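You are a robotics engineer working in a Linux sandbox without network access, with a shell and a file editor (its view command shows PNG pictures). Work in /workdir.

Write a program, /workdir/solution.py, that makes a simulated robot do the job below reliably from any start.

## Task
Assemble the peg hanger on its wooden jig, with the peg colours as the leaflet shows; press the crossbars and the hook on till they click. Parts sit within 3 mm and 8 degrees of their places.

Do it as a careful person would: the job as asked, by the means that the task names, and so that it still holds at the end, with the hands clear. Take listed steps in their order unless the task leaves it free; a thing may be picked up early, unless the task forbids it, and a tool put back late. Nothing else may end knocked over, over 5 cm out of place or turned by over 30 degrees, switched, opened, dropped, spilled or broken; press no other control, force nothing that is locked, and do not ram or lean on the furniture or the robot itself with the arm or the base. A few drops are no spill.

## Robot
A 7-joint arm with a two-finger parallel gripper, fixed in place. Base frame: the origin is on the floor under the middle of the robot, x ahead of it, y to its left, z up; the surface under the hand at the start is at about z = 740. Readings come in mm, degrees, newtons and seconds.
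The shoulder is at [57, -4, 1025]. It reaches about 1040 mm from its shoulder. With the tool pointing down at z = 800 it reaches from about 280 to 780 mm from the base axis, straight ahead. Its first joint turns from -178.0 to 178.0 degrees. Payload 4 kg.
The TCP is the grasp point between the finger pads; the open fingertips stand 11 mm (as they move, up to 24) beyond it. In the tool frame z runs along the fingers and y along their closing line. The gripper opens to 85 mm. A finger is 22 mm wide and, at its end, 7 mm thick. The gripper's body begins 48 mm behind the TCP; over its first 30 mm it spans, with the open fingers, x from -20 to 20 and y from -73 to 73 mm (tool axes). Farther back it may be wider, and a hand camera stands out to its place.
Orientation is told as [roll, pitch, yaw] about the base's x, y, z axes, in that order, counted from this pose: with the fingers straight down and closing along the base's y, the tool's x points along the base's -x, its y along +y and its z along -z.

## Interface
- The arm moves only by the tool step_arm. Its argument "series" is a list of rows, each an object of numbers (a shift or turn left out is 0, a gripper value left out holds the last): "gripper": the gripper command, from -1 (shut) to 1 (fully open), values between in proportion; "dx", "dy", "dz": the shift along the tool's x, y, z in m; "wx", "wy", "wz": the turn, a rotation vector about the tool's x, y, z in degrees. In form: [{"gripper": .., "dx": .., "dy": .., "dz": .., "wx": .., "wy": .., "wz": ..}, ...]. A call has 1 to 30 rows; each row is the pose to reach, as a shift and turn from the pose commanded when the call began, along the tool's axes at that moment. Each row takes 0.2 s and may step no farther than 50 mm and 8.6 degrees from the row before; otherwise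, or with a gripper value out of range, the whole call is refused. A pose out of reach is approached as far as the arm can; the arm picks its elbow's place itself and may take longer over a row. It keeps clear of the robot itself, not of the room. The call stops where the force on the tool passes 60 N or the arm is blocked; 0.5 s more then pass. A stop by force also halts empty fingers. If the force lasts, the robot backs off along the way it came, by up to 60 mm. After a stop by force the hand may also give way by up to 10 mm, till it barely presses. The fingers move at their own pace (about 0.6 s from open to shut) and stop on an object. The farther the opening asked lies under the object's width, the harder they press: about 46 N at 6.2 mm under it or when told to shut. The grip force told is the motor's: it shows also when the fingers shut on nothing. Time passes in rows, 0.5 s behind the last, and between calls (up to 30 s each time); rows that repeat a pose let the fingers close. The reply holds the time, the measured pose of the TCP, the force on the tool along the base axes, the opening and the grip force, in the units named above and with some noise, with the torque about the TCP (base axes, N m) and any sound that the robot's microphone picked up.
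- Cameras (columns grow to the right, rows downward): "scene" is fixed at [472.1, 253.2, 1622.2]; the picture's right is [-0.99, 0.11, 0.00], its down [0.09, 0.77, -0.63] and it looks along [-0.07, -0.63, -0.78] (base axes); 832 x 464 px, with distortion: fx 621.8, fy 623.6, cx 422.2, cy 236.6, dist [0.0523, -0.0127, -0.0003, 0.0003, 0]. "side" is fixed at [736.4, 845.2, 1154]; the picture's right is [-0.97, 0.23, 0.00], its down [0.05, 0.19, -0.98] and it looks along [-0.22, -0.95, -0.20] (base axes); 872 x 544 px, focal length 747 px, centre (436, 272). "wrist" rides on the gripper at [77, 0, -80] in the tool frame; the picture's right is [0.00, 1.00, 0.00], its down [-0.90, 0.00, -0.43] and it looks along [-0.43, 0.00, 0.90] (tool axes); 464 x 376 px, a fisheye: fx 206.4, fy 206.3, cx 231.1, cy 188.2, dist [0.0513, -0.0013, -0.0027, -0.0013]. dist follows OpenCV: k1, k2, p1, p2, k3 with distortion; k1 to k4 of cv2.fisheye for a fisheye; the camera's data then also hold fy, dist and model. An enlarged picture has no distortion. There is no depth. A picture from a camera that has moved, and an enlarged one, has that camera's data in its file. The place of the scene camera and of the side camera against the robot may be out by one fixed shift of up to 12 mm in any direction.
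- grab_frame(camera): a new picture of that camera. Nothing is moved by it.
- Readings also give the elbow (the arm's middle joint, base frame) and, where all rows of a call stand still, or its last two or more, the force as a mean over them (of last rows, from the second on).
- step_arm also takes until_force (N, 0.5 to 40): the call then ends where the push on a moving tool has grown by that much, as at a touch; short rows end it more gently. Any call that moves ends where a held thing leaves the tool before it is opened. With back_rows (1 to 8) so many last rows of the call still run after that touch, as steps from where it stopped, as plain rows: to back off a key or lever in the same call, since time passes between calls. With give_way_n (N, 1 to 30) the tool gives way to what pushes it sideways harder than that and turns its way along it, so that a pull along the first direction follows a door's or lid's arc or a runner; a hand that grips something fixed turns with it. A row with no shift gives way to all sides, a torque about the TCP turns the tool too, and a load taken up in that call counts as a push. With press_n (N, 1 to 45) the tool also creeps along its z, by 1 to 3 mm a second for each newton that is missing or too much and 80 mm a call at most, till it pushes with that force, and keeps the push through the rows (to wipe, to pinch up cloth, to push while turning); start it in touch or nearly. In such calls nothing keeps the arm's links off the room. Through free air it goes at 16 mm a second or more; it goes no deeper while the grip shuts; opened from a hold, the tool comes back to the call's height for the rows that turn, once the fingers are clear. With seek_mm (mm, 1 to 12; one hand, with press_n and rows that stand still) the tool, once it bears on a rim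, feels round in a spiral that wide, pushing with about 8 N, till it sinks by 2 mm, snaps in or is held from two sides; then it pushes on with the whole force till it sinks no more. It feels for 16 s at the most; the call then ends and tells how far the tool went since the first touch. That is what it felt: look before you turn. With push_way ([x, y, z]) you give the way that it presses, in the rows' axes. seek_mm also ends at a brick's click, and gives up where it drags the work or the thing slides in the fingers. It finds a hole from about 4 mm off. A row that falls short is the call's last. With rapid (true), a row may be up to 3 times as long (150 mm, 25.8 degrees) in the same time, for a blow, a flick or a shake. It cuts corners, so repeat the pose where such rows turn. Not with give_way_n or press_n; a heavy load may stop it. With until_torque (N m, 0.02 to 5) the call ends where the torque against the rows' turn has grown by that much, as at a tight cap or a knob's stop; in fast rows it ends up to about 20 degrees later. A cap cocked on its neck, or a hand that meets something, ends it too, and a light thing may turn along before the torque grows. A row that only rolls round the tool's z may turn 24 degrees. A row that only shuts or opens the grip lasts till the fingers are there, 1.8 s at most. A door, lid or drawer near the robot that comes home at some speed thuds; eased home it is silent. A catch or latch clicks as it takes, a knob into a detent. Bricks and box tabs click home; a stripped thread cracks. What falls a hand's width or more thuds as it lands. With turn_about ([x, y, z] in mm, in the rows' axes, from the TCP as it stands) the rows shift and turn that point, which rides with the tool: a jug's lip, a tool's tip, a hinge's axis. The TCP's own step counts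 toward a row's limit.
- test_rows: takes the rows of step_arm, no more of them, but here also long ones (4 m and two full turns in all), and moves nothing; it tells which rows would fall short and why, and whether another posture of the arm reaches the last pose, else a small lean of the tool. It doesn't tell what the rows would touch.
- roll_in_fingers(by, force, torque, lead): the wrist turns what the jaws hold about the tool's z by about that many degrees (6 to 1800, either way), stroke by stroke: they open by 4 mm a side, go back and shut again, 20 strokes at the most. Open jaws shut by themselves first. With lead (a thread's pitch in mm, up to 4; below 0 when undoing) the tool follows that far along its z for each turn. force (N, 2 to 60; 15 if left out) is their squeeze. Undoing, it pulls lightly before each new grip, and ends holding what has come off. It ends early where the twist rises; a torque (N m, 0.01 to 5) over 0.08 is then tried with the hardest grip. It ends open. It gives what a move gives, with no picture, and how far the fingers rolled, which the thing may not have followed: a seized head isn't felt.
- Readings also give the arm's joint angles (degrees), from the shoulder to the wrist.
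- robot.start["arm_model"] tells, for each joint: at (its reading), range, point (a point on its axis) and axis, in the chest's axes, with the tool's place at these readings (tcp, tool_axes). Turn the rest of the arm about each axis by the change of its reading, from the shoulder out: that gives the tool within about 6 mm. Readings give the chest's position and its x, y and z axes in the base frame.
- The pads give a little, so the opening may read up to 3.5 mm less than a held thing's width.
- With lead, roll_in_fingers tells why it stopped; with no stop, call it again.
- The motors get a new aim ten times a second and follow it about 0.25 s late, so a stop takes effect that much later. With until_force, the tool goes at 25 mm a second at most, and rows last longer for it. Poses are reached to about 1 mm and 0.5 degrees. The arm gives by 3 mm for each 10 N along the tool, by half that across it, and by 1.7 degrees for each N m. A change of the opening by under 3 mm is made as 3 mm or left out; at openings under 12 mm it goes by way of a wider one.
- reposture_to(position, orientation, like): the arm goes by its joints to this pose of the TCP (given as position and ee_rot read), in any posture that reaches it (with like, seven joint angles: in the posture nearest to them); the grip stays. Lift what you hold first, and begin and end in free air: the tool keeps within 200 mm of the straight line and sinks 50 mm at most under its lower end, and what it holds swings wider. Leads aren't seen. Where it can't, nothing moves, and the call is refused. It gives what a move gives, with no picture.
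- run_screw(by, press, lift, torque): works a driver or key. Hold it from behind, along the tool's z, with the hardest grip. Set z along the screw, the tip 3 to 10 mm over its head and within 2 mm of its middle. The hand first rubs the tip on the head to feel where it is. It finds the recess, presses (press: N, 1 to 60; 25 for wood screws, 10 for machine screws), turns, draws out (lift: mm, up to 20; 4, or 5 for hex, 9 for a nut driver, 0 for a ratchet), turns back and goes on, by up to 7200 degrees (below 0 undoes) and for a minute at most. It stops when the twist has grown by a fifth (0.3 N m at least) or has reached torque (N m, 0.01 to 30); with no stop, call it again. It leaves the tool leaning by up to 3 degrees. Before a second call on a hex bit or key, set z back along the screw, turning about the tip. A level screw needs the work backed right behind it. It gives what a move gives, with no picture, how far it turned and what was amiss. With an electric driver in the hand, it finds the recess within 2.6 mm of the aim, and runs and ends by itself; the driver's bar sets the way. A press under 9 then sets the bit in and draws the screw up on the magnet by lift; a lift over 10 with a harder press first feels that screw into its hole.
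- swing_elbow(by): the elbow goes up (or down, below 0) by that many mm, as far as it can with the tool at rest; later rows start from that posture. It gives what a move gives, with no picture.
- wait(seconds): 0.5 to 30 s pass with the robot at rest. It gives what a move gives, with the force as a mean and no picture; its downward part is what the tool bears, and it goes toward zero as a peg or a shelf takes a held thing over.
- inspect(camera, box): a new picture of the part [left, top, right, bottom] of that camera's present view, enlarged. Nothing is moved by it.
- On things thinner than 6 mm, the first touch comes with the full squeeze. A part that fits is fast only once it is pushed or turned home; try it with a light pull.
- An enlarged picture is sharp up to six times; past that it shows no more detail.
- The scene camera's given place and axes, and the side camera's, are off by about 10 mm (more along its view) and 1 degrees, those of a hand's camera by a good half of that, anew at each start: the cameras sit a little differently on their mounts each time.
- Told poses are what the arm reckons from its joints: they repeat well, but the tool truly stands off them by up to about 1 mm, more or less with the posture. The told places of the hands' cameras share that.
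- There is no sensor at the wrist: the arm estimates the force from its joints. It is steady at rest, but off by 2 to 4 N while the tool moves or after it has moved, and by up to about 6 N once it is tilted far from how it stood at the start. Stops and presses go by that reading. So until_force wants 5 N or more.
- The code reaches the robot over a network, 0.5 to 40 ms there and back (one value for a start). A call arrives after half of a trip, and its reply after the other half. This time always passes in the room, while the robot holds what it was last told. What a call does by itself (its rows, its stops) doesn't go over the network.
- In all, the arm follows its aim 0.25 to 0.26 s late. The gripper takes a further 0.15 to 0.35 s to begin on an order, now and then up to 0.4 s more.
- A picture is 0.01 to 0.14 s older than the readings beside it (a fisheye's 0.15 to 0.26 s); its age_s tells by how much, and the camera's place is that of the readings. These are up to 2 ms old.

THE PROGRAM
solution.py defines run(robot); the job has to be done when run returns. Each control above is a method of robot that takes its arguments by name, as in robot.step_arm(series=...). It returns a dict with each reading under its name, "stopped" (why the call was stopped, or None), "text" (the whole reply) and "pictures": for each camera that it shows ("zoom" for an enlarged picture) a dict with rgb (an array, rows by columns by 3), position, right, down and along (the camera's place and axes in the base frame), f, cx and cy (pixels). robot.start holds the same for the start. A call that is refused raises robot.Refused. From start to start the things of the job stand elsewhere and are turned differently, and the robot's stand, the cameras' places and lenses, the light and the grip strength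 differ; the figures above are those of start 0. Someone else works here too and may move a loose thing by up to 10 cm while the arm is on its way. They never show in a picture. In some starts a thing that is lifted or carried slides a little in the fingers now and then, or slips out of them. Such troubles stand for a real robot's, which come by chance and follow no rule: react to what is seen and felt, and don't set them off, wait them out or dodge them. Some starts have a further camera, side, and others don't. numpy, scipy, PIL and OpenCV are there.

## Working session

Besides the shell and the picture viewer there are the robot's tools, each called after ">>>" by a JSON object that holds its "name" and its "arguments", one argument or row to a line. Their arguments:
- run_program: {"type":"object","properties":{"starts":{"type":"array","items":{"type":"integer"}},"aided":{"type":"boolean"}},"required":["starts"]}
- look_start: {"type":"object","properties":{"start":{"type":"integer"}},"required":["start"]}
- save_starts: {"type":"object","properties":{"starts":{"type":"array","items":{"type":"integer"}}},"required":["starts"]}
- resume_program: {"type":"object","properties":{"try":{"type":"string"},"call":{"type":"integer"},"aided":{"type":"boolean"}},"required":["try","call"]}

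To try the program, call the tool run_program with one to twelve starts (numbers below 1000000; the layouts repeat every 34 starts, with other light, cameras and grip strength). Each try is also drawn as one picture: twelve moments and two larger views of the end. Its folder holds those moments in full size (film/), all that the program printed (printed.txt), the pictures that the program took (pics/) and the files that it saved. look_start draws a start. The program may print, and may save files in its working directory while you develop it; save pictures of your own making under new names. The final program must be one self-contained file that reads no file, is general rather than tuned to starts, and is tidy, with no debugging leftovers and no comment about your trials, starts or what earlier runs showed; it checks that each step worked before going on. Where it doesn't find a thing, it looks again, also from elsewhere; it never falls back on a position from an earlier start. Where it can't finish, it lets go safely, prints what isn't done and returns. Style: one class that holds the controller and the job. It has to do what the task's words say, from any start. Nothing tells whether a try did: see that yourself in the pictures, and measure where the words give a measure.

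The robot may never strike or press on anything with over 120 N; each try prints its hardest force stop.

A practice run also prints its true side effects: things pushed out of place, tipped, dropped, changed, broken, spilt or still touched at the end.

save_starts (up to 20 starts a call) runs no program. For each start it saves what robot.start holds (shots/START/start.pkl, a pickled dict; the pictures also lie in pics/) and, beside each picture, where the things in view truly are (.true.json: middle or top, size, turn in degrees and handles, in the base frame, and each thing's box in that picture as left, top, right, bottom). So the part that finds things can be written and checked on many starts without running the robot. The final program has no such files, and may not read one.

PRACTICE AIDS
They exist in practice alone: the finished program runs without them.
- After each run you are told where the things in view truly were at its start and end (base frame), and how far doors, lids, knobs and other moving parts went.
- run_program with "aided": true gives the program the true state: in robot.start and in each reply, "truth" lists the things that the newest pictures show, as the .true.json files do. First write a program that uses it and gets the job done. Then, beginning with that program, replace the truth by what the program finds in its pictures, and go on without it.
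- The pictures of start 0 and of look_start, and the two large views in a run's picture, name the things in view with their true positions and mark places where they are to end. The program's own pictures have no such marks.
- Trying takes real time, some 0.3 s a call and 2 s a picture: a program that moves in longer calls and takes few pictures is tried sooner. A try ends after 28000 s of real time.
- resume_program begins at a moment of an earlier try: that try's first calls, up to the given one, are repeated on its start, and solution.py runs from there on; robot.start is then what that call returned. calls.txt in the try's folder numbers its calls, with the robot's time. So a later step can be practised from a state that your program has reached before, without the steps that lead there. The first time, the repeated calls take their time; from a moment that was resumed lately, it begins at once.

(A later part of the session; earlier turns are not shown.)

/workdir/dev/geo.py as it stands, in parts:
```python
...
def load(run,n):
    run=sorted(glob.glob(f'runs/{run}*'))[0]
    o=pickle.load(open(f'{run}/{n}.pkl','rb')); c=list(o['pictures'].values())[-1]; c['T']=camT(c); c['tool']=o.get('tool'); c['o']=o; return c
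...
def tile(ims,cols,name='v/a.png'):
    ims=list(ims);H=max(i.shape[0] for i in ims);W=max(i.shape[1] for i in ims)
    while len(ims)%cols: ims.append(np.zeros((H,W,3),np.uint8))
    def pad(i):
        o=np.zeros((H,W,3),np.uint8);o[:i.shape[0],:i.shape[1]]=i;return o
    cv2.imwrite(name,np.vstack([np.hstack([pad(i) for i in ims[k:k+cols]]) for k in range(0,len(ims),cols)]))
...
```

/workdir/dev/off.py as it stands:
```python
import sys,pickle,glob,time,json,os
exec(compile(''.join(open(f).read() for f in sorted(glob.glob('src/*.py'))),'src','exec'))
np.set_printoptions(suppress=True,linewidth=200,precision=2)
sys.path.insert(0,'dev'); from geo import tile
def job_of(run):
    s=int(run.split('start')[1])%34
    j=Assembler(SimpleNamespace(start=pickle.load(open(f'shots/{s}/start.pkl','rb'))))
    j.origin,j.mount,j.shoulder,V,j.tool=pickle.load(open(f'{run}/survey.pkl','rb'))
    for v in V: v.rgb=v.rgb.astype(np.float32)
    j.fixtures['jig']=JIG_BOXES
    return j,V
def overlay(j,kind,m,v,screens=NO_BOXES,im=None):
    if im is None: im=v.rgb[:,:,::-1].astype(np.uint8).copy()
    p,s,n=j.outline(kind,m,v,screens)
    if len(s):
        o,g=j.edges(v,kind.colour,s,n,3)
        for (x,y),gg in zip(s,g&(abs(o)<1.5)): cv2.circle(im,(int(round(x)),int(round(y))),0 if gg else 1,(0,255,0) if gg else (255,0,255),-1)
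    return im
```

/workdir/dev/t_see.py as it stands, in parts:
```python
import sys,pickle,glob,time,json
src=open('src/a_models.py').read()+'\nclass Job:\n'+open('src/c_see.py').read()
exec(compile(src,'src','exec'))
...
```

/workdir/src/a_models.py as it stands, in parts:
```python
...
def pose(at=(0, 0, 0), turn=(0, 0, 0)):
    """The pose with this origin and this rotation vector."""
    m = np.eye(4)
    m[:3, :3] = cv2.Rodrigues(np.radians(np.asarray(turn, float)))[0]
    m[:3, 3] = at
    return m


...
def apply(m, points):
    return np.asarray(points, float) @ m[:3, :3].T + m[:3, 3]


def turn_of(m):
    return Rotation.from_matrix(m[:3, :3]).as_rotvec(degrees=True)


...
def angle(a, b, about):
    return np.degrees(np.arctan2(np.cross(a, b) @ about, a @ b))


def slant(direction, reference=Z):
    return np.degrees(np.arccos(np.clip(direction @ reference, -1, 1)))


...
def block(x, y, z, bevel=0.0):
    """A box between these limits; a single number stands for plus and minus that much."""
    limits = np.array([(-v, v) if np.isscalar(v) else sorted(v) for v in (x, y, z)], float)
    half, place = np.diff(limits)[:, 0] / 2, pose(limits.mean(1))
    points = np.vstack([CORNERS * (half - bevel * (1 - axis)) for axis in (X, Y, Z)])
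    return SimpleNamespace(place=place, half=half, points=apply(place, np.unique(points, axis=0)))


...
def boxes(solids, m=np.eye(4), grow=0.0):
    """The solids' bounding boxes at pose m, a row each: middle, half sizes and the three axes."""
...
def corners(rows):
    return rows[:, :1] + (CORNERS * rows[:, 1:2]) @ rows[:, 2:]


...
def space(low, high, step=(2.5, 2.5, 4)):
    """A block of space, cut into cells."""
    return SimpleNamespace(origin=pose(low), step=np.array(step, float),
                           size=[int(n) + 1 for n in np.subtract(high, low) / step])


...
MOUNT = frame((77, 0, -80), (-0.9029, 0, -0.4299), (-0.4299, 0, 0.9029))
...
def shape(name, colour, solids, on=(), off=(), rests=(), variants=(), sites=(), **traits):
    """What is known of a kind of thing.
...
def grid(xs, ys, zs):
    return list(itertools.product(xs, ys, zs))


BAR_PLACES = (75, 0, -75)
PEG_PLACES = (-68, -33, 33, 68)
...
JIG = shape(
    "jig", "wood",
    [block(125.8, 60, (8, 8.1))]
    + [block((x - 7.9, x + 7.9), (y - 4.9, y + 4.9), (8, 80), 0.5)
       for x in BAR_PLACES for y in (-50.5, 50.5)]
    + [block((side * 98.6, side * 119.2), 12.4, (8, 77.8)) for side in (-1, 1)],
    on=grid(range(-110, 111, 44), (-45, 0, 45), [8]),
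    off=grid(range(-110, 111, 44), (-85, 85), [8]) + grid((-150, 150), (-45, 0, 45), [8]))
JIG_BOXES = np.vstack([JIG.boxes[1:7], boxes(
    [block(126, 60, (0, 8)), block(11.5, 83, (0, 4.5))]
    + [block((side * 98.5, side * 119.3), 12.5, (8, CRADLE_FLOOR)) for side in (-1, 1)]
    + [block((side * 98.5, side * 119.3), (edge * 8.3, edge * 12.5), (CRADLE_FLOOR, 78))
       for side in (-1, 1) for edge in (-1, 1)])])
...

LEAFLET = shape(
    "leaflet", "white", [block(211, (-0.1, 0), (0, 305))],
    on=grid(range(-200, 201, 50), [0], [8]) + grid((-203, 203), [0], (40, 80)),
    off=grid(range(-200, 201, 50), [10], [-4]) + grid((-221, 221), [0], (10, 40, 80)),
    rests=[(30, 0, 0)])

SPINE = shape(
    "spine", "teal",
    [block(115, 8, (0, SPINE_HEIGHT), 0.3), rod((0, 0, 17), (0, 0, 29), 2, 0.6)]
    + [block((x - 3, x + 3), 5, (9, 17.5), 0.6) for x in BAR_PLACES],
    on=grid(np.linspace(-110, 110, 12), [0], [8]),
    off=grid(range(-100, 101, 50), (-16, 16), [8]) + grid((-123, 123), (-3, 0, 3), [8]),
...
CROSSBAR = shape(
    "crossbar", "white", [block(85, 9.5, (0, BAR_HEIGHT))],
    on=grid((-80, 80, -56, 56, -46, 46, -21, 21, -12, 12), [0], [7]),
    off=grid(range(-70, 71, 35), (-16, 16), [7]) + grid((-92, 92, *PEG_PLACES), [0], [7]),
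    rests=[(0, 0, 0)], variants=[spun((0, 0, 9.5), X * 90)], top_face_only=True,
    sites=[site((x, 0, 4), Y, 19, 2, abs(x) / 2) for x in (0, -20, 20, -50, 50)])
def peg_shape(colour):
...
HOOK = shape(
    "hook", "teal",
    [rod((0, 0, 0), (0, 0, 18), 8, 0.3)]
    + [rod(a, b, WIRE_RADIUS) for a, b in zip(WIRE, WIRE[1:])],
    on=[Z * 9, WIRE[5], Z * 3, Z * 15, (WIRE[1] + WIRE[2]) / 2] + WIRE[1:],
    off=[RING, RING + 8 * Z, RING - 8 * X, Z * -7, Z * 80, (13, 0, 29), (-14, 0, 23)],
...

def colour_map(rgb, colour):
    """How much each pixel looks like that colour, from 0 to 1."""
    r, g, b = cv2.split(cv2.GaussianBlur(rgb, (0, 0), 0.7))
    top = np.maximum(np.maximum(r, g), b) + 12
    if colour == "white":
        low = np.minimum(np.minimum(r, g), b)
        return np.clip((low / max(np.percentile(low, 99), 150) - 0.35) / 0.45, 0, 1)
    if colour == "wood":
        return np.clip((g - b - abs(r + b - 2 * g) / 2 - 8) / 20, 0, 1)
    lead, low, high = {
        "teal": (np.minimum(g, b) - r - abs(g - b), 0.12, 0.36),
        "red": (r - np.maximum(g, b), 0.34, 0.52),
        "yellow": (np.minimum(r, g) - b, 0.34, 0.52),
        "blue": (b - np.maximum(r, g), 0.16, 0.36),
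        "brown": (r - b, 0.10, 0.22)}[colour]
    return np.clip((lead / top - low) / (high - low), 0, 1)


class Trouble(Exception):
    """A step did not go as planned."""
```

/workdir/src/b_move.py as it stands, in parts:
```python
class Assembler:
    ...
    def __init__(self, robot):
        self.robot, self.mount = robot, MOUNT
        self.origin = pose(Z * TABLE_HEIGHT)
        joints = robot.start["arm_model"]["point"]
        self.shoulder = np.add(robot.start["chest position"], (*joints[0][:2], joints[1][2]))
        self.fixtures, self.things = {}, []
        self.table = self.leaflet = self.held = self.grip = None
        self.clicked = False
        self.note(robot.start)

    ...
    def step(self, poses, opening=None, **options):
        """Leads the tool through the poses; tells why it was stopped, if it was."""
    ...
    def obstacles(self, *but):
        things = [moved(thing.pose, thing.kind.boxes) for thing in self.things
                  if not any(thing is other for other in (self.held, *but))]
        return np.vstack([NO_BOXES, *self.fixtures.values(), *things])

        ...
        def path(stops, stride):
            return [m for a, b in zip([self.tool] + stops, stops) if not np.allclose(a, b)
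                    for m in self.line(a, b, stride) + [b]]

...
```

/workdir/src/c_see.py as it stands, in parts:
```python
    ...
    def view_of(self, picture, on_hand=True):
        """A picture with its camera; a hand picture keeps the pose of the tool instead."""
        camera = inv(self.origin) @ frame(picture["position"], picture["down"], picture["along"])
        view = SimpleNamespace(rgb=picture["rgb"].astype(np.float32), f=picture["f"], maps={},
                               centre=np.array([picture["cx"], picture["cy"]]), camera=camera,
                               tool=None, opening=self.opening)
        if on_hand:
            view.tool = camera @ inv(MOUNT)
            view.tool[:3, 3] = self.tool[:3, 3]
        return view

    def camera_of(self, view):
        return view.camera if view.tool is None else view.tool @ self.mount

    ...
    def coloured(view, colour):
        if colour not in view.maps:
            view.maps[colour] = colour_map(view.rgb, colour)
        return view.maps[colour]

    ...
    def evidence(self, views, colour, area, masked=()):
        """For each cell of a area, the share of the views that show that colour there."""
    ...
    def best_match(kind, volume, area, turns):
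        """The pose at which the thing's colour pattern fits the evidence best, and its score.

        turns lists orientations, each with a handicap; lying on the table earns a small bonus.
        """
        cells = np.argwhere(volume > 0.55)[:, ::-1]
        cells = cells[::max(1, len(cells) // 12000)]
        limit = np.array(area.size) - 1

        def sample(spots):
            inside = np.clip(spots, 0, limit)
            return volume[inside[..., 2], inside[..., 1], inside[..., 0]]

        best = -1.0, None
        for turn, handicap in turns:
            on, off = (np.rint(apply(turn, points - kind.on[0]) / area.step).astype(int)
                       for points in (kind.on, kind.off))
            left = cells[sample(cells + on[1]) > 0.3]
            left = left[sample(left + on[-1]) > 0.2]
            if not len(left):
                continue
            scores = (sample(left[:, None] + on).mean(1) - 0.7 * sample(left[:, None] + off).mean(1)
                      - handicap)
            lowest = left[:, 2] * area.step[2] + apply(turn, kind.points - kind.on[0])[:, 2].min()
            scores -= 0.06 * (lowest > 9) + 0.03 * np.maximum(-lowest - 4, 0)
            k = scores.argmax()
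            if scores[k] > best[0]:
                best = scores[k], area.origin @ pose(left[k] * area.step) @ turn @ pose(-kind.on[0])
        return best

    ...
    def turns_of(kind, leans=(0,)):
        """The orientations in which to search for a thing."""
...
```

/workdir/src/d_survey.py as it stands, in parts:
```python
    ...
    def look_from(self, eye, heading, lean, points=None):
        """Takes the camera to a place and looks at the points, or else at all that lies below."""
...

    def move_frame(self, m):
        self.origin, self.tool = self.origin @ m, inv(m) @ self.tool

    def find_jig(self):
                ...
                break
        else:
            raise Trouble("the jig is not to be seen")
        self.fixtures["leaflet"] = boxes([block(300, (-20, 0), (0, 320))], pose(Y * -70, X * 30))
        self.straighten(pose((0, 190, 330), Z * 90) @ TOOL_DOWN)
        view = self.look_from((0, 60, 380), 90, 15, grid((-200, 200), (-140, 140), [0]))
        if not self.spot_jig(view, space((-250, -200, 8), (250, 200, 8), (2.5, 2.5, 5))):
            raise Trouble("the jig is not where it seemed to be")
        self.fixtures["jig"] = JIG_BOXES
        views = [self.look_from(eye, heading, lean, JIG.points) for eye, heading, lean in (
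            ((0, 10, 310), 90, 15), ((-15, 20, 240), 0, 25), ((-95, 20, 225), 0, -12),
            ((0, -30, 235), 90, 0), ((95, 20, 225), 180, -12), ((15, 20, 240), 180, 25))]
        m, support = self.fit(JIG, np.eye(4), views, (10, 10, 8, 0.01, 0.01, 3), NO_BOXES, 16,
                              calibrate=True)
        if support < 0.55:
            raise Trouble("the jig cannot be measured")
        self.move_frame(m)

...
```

View /workdir/v/a.png

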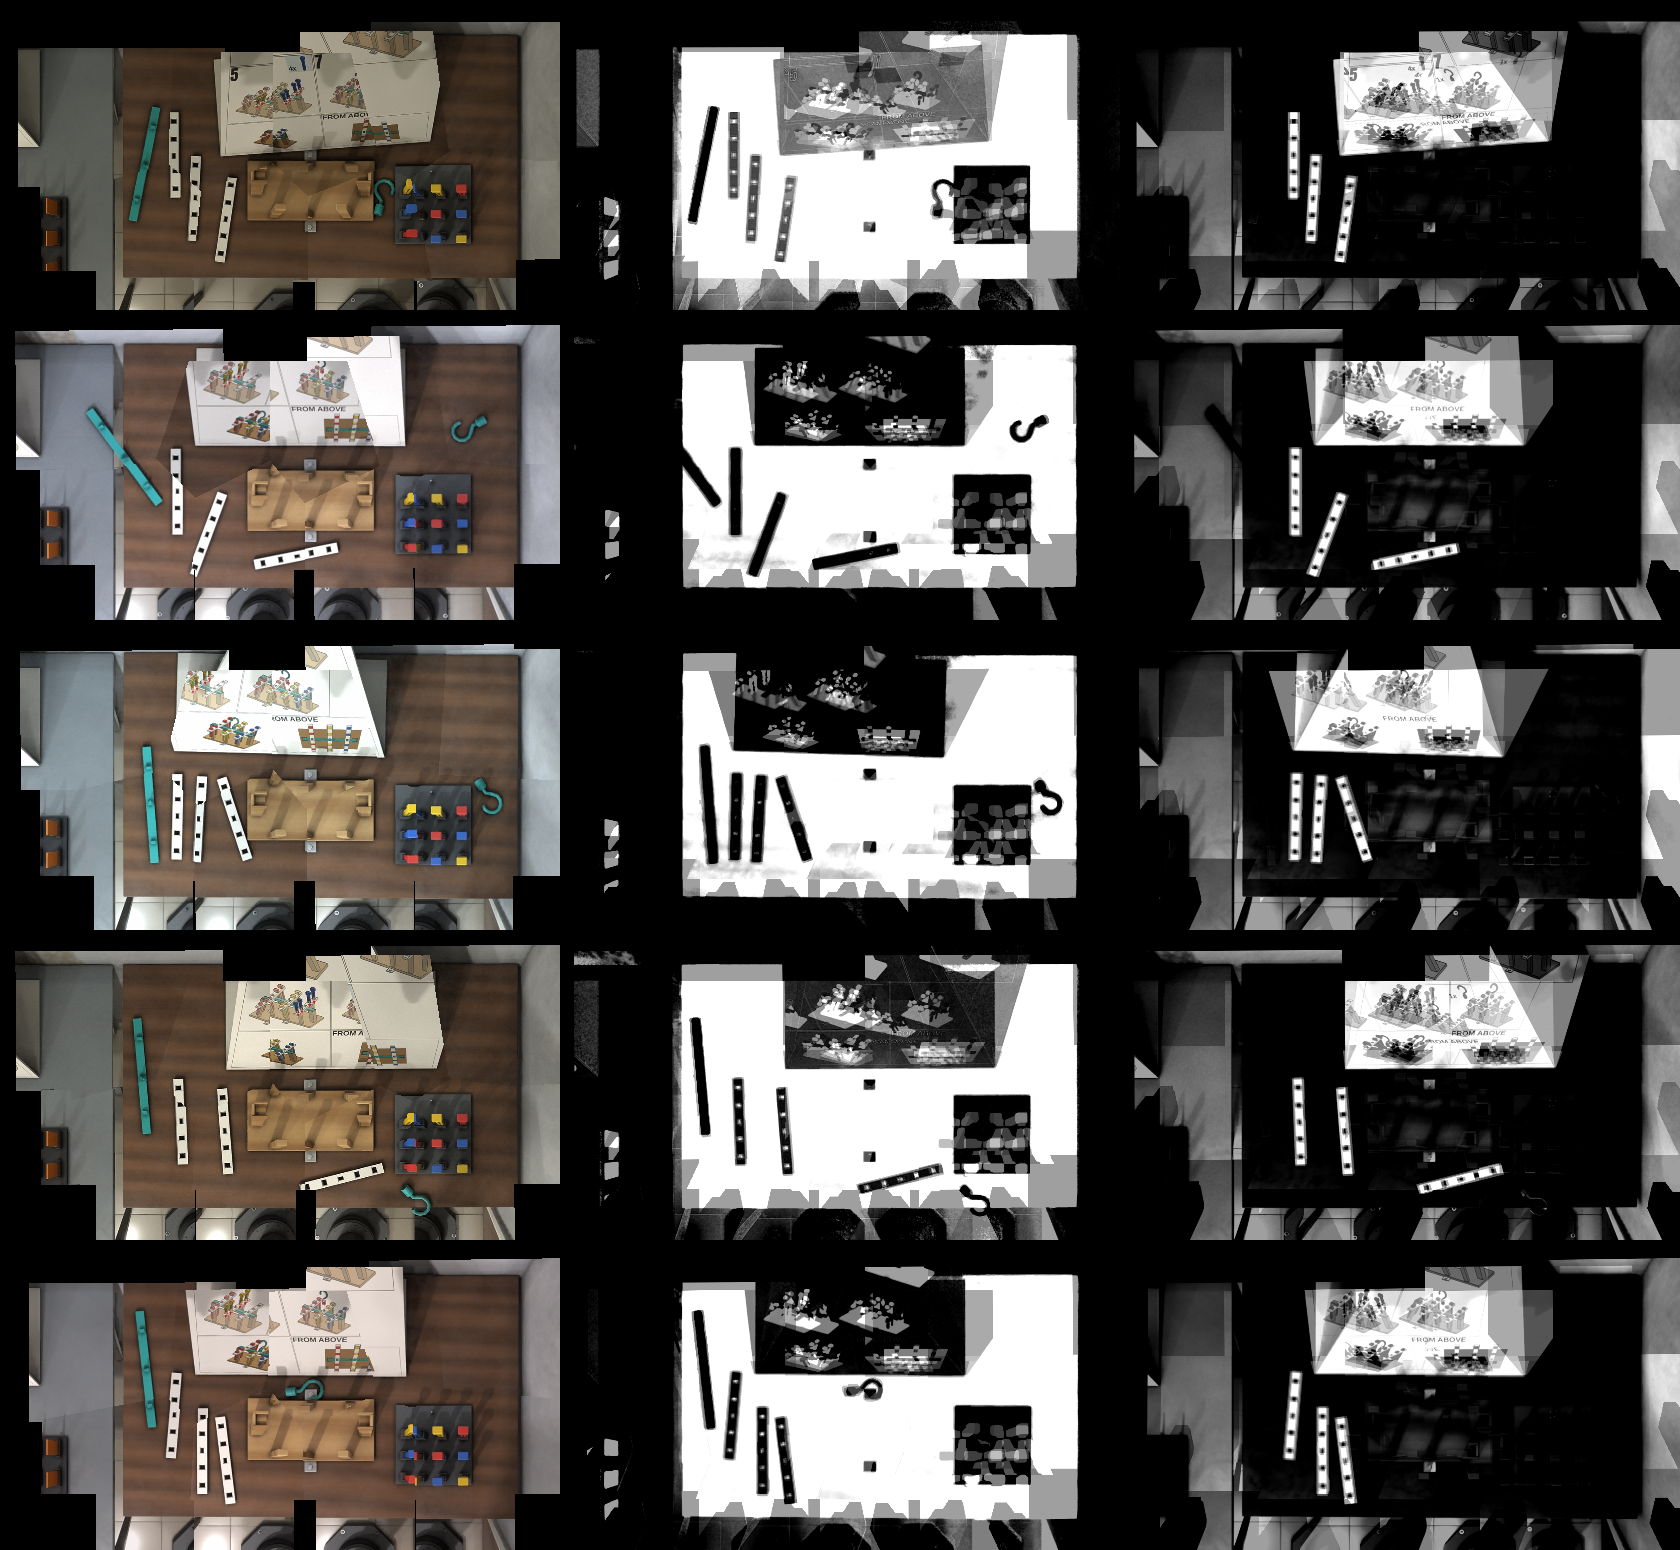

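```bash
cd /workdir; cat >> src/d_survey.py <<'E'

    def find_table(self, views):
        """Measures the table top; walls stand along its far side and its right end."""
        area = space((-520, -400, 0), (640, 260, 0), (4, 4, 4))
        top = self.evidence(views, "brown", area)[0] > 0.5
        columns, rows = (np.flatnonzero(top.mean(axis) > 0.25) for axis in (0, 1))
        if min(len(columns), len(rows)) < 60:
            raise Trouble("the table cannot be made out")
        self.table = apply(area.origin, [(4 * columns[k], 4 * rows[k], 0) for k in (0, -1)])[:, :2]
        x, y = self.table[0]
        self.fixtures["walls"] = boxes([block((x - 100, x), 1500, (0, 900)),
                                        block(1500, (y - 100, y), (0, 900))])

    def find_leaflet(self, views):
        area = space((-420, -260, 4), (420, -40, 4), (3, 3, 4))
        turns = [(pose(turn=Z * yaw) @ LEAFLET.rests[0], 0) for yaw in range(-20, 21)]
        score, m = self.best_match(LEAFLET, self.evidence(views, "white", area), area, turns)
        if score < 0.4:
            raise Trouble("the leaflet is not to be seen")
        m[2, 3] = 0
        self.leaflet = self.fit(LEAFLET, m, views, (10, 6, 0.01, 1, 0.01, 2), JIG_BOXES, 12)[0]
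        stand = self.leaflet @ pose(turn=X * -30)
        self.fixtures["leaflet"] = np.vstack([
            boxes([block(217, (-30, 1), (0, 308))], self.leaflet),
            boxes([block(217, (-190, -30), (0, 40)), block(217, (-190, -90), (0, 150))], stand)])

    def read_leaflet(self):
        """The peg colours of the leaflet's view from above, by crossbar and by hole."""
        places = list(itertools.product(BAR_PLACES, PEG_PLACES))
        marks = apply(self.leaflet, [PANEL_MIDDLE + PANEL_SCALE * np.array([x, 0, -y])
                                     for x, y in places])
        for shift in ((0, 0, 0), (60, 20, 20), (-60, 20, 20)):
            view = self.look_from(marks.mean(0) + (0, 90, 200) + shift, 90, 35, marks)
            maps = [cv2.blur(self.coloured(view, colour), (5, 5)) for colour in PEGS]
            to_camera, readings = inv(self.camera_of(view)), []
            for offset in grid(range(-12, 13), [0], range(-8, 9)):
                spots = self.pixels(view, apply(to_camera, marks + self.leaflet[:3, :3] @ offset))
                columns, rows = np.clip(spots, 0, np.array(maps[0].shape[::-1]) - 1).astype(int).T
                readings.append(np.array([image[rows, columns] for image in maps]))
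            reading = max(readings, key=lambda shares: shares.max(0).sum())
            if reading.max(0).min() > 0.3 and (np.bincount(reading.argmax(0)) == 4).all():
                return dict(zip(places, (list(PEGS.values())[k] for k in reading.argmax(0))))
        raise Trouble("the leaflet cannot be read")

    def search(self, kind, count, volume, area, views):
        """Adds things of a kind that the evidence shows, till that many are known."""
        def erase(thing):
            for box in corners(boxes(thing.kind.solids, thing.pose, 5)):
                cells = apply(inv(area.origin), box)[:, :2] / area.step[:2]
                cv2.fillConvexPoly(left, cv2.convexHull(np.rint(cells).astype(np.int32)), 0)

        left = np.ones(volume.shape[1:], np.float32)
        for thing in self.things:
            if thing.kind.colour == kind.colour:
                erase(thing)
        for _ in range(count + 4):
            if sum(thing.kind is kind for thing in self.things) >= count:
                return
            score, m = max((self.best_match(kind, volume * left, area, self.turns_of(kind, leans))
                            for leans in ((0,), (-24, -16, -8, 8, 16, 24))), key=lambda r: r[0])
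            if score < 0.3:
                return
            m, support = max((self.fit(kind, m @ variant, views, (3, 3, 3, 6, 6, 6), self.screens())
                              for variant in kind.variants), key=lambda result: result[1])
            thing = SimpleNamespace(kind=kind, pose=m, seated=False)
            erase(thing)
            if support > 0.3:
                self.things.append(thing)

    def screens(self, *but):
        """What may hide a thing from the camera."""
        return self.obstacles(*but)

    def find_parts(self, views):
        """Finds all parts that are not seated yet."""
        self.things = [thing for thing in self.things if thing.seated or thing is self.held]
        self.fixtures.pop("rack", None)
        area = space((*self.table[0], 3), (*self.table[1] + (170, 50), 103))
        tall = [*self.fixtures["leaflet"], *JIG.boxes[1:]]
        volumes = {}
        for kind, count in PARTS:
            if sum(thing.kind is kind for thing in self.things) < count:
                if kind.colour not in volumes:
                    volumes = {kind.colour: self.evidence(views, kind.colour, area, tall)}
                self.search(kind, count, volumes[kind.colour], area, views)
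E
python - <<'E'
s=open('src/a_models.py').read()
s=s.replace('''    on=grid(range(-110, 111, 44), (-45, 0, 45), [8]),
    off=grid(range(-110, 111, 44), (-85, 85), [8]) + grid((-150, 150), (-45, 0, 45), [8]))''','''    on=grid(range(-115, 116, 46), (-52, 0, 52), [8]),
    off=grid(range(-115, 116, 46), (-72, 72), [8]) + grid((-140, 140), (-45, 0, 45), [8]))''')
a=s.index('LEAFLET = shape'); b=s.index('SPINE = shape')
s=s[:a]+'''LEAFLET = shape(
    "leaflet", "white", [block(215, (-0.1, 0), (0, 305))],
    on=grid(np.linspace(-210, 210, 15), [0], [4.6]),
    off=grid(range(-200, 201, 50), [7], [0.6]) + grid((-221, -226, 221, 226), [0], [4.6]),
    rests=[(30, 0, 0)])
PANEL_MIDDLE, PANEL_SCALE = np.array([-103, 0, 46]), 0.415

'''+s[b:]
s=s.replace('''

def colour_map''','''PEGS = {colour: peg_shape(colour) for colour in ("red", "yellow", "blue")}
PARTS = [(peg, 4) for peg in PEGS.values()] + [(CROSSBAR, 3), (SPINE, 1), (HOOK, 1)]


def colour_map''')
open('src/a_models.py','w').write(s)
s=open('src/c_see.py').read()
s=s.replace('''view = SimpleNamespace(rgb=picture["rgb"].astype(np.float32), f=picture["f"], maps={},
                               centre=np.array([picture["cx"], picture["cy"]]), camera=camera,
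                               tool=None, opening=self.opening)''','''view = SimpleNamespace(rgb=picture["rgb"] * self.balance, f=picture["f"], maps={},
                               centre=np.array([picture["cx"], picture["cy"]]), camera=camera,
                               tool=None, opening=self.opening)''')
s=s.replace('len(cells) // 12000','len(cells) // 30000')
open('src/c_see.py','w').write(s)
s=open('src/b_move.py').read()
s=s.replace('self.robot, self.mount = robot, MOUNT','self.robot, self.mount, self.balance = robot, MOUNT, np.ones(3, np.float32)')
open('src/b_move.py','w').write(s)
s=open('src/d_survey.py').read()
s=s.replace('''    def move_frame(self, m):''','''    def balance_white(self, view):
        """Takes the colour cast out of later pictures; the brightest thing in view is paper."""
        pixels = view.rgb.reshape(-1, 3)
        pixels = pixels[pixels.max(1) < 250]
        level = pixels.min(1)
        white = np.median(pixels[level >= np.percentile(level, 92)], axis=0)
        self.balance = np.clip(white.mean() / white, 0.8, 1.25).astype(np.float32)

    def move_frame(self, m):''')
s=s.replace('''        self.fixtures["jig"] = JIG_BOXES
''','''        self.fixtures["jig"] = JIG_BOXES
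        self.balance_white(view)
''')
open('src/d_survey.py','w').write(s)
E
cat > dev/t_parts.py <<'E'
exec(open('dev/off.py').read())
import sys
def truth(j,s):
    T={}
    for c in ['scene','wrist','side']:
        f=f'shots/{s}/pics/000_{c}.true.json'
        if os.path.exists(f):
            for t in json.load(open(f))['things']: T[(t['name'],*t['centre'])]=t
    return [(t['name'],apply(inv(j.origin),t['centre']),t['yaw']-turn_of(j.origin)[2]) for t in T.values()]
if __name__=='__main__':
  ims=[]
  for r in sorted(glob.glob(sys.argv[1])):
    j,V=job_of(r); t=time.time()
    if r<'runs/013':
        j.balance_white(V[4])
        for v in V: v.rgb*=j.balance
    fit0=j.fit; sups=[]
    def fit(kind,*a,**k):
        m,s=fit0(kind,*a,**k); sups.append((kind.name,round(s,2),m)); return m,s
    j.fit=fit
    j.find_table(V); j.find_leaflet(V); j.find_parts(V); T=truth(j,int(r.split('start')[1])%34)
    print(r,j.balance,j.table.ravel(),'leaflet',j.leaflet[:3,3],turn_of(j.leaflet),sups[0][1],'n',len(j.things),len(sups),round(time.time()-t,1))
    out=[]
    for th in j.things:
        c=apply(th.pose,th.kind.middle); sup=[s for n,s,m in sups if m is th.pose][0]
        if th.kind is HOOK: print('   hook',sup,c,th.pose[:3,2],th.pose[:3,1]); continue
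        n,p,yaw=min(T,key=lambda t:norm(t[1]-c)); dy=(angle(X,th.pose[:3,0],Z)-yaw+90)%180-90
        out.append(f'{n[:4]}{"" if th.kind.colour in n or "spine" in n else "!!"} {sup} d{norm((c-p)[:2]):.1f} z{c[2]-p[2]:.1f} y{dy:.0f} t{slant(th.pose[:3,2]):.0f}')
    print('  ',' | '.join(out))
E
python dev/t_parts.py 'runs/01[12]*'
```

```text
runs/011_start3 [0.93 0.97 1.11] [-412. -284.  372.  172.] leaflet [-25.25 -81.36   0.64] [30.46  1.11  4.24] 0.47 n 17 59 13.4
   hook 0.87 [-143.19   14.12    5.79] [-0.25 -0.96 -0.09] [ 0.02  0.08 -1.  ]
   red  0.76 d4.9 z0.2 y1 t8 | red  0.81 d0.9 z0.3 y4 t3 | red  0.66 d0.2 z-0.3 y0 t0 | red  0.63 d0.7 z-1.0 y4 t0 | yell 0.72 d3.0 z0.3 y0 t5 | yell 0.75 d0.6 z-0.3 y2 t0 | yell 0.68 d0.4 z-0.5 y1 t1 | yell 0.34 d2.5 z-4.2 y44 t1 | blue 0.77 d1.3 z0.4 y5 t3 | blue 0.71 d0.9 z-1.9 y1 t0 | blue 0.67 d0.7 z-0.1 y3 t0 | blue 0.69 d0.9 z-0.4 y1 t1 | whit 1.0 d1.4 z0.8 y-90 t1 | whit 1.0 d1.0 z0.3 y90 t0 | whit 1.0 d0.4 z0.3 y90 t0 | hang 0.89 d1.0 z2.9 y-0 t1
runs/012_start0 [0.99 1.01 1.  ] [-412. -308.  372.  172.] leaflet [  24.39 -108.7     1.61] [31.19 -0.1  -0.48] 0.47 n 16 59 15.6
   hook 0.97 [-316.83 -144.98    6.55] [ 0.89  0.46 -0.07] [-0.07 -0.02 -1.  ]
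   red  0.65 d1.7 z1.3 y0 t4 | red  0.61 d1.0 z1.4 y0 t1 | red  0.55 d0.7 z-1.1 y1 t1 | red  0.77 d1.2 z0.3 y2 t1 | yell 0.63 d1.5 z0.2 y-2 t0 | yell 0.69 d3.1 z2.0 y-2 t5 | yell 0.72 d0.9 z1.2 y1 t0 | blue 0.78 d1.6 z0.3 y2 t2 | blue 0.67 d1.4 z1.6 y2 t1 | blue 0.69 d1.2 z-3.7 y3 t1 | blue 0.69 d0.8 z0.5 y-0 t0 | whit 1.0 d1.3 z1.2 y-90 t0 | whit 1.0 d1.3 z0.3 y-90 t1 | whit 1.0 d0.6 z1.8 y90 t0 | hang 0.91 d1.5 z2.1 y-0 t1
runs/012_start16 [1.01 0.98 1.01] [-412. -308.  372.  172.] leaflet [  61.34 -110.08   -0.63] [29.52 -0.47 -1.71] 0.16 n 17 59 17.4
   hook 0.87 [-354.35  -26.37    5.62] [-0.53  0.84 -0.06] [ 0.03 -0.05 -1.  ]
   red  0.7 d2.4 z0.3 y1 t5 | red  0.62 d1.1 z-0.1 y5 t2 | red  0.6 d0.8 z1.7 y-3 t2 | red  0.57 d1.0 z0.9 y-5 t2 | yell 0.56 d0.3 z0.6 y4 t0 | yell 0.61 d0.9 z0.6 y-2 t2 | yell 0.57 d0.5 z-0.7 y6 t1 | yell 0.74 d4.1 z-5.3 y1 t5 | blue 0.58 d0.8 z-1.6 y7 t2 | blue 0.71 d1.3 z0.2 y5 t4 | blue 0.57 d0.7 z0.6 y-5 t2 | blue 0.62 d0.3 z-0.4 y4 t2 | whit 0.96 d0.6 z1.0 y90 t1 | whit 0.96 d0.5 z0.7 y-90 t1 | whit 0.91 d0.4 z-2.2 y-90 t14 | hang 0.89 d1.0 z1.5 y1 t3
runs/012_start25 [0.95 0.98 1.08] [-412. -308.  372.  172.] leaflet [ -36.36 -102.81   -0.88] [29.33  0.03  0.16] 0.65 n 17 59 14.2
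   hook 0.83 [-209.76  158.3     4.49] [-0.68  0.73 -0.08] [-0.01 -0.13 -0.99]
   red  0.7 d2.0 z-1.5 y-0 t3 | red  0.62 d1.0 z3.9 y-3 t2 | red  0.64 d1.4 z-1.4 y-0 t1 | red  0.74 d0.4 z-0.8 y1 t1 | yell 0.71 d2.0 z-0.5 y-3 t3 | yell 0.76 d0.8 z-1.2 y0 t1 | yell 0.68 d0.5 z-0.9 y-1 t0 | yell 0.57 d3.1 z-5.5 y-90 t5 | blue 0.69 d0.6 z-3.1 y0 t1 | blue 0.82 d2.1 z-1.8 y3 t2 | blue 0.68 d0.8 z-1.2 y3 t1 | blue 0.69 d1.0 z-1.1 y-0 t1 | whit 1.0 d0.4 z-0.4 y-90 t0 | whit 1.0 d1.1 z-0.9 y-90 t1 | whit 1.0 d1.0 z-1.2 y-90 t0 | hang 0.99 d1.2 z-0.8 y-0 t1
runs/012_start27 [0.95 1.01 1.04] [-412. -296.  372.  172.] leaflet [  20.42 -108.68   -1.87] [28.56 -0.28 -0.98] 0.23 n 17 59 17.0
   hook 0.7 [  9.97 -80.14   6.3 ] [-0.99 -0.06 -0.09] [ 0.09  0.03 -1.  ]
   red  0.67 d4.0 z-0.3 y1 t3 | red  0.56 d3.1 z3.2 y-5 t2 | red  0.56 d3.0 z0.9 y-5 t3 | red  0.77 d2.5 z0.5 y2 t3 | yell 0.61 d1.9 z0.7 y-3 t2 | yell 0.53 d3.2 z5.9 y-5 t8 | yell 0.61 d2.3 z-0.3 y5 t1 | yell 0.75 d4.7 z-4.8 y1 t5 | blue 0.66 d0.3 z2.8 y3 t5 | blue 0.61 d2.8 z0.3 y-4 t3 | blue 0.57 d2.9 z-5.3 y4 t5 | blue 0.57 d2.2 z0.4 y7 t1 | whit 1.0 d1.5 z0.6 y-89 t0 | whit 0.99 d2.2 z0.5 y-89 t2 | whit 1.0 d1.8 z0.7 y-90 t0 | hang 0.96 d1.5 z1.5 y1 t1
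```

```bash
cd /workdir; cat > dev/t_ov.py <<'E'
exec(open('dev/off.py').read())
ims=[]
for r in ['runs/012_start0','runs/012_start27']:
    j,V=job_of(r); j.balance_white(V[4])
    for v in V: v.rgb*=j.balance
    j.find_table(V); j.find_leaflet(V); j.find_parts(V)
    for k in (2,5,6,8):
        v=V[k]; im=overlay(j,LEAFLET,j.leaflet,v,JIG_BOXES)
        for th in j.things: overlay(j,th.kind,th.pose,v,j.obstacles(th),im)
        ims.append(im)
tile(ims,4)
E
python dev/t_ov.py
```

```text
(no output)
```

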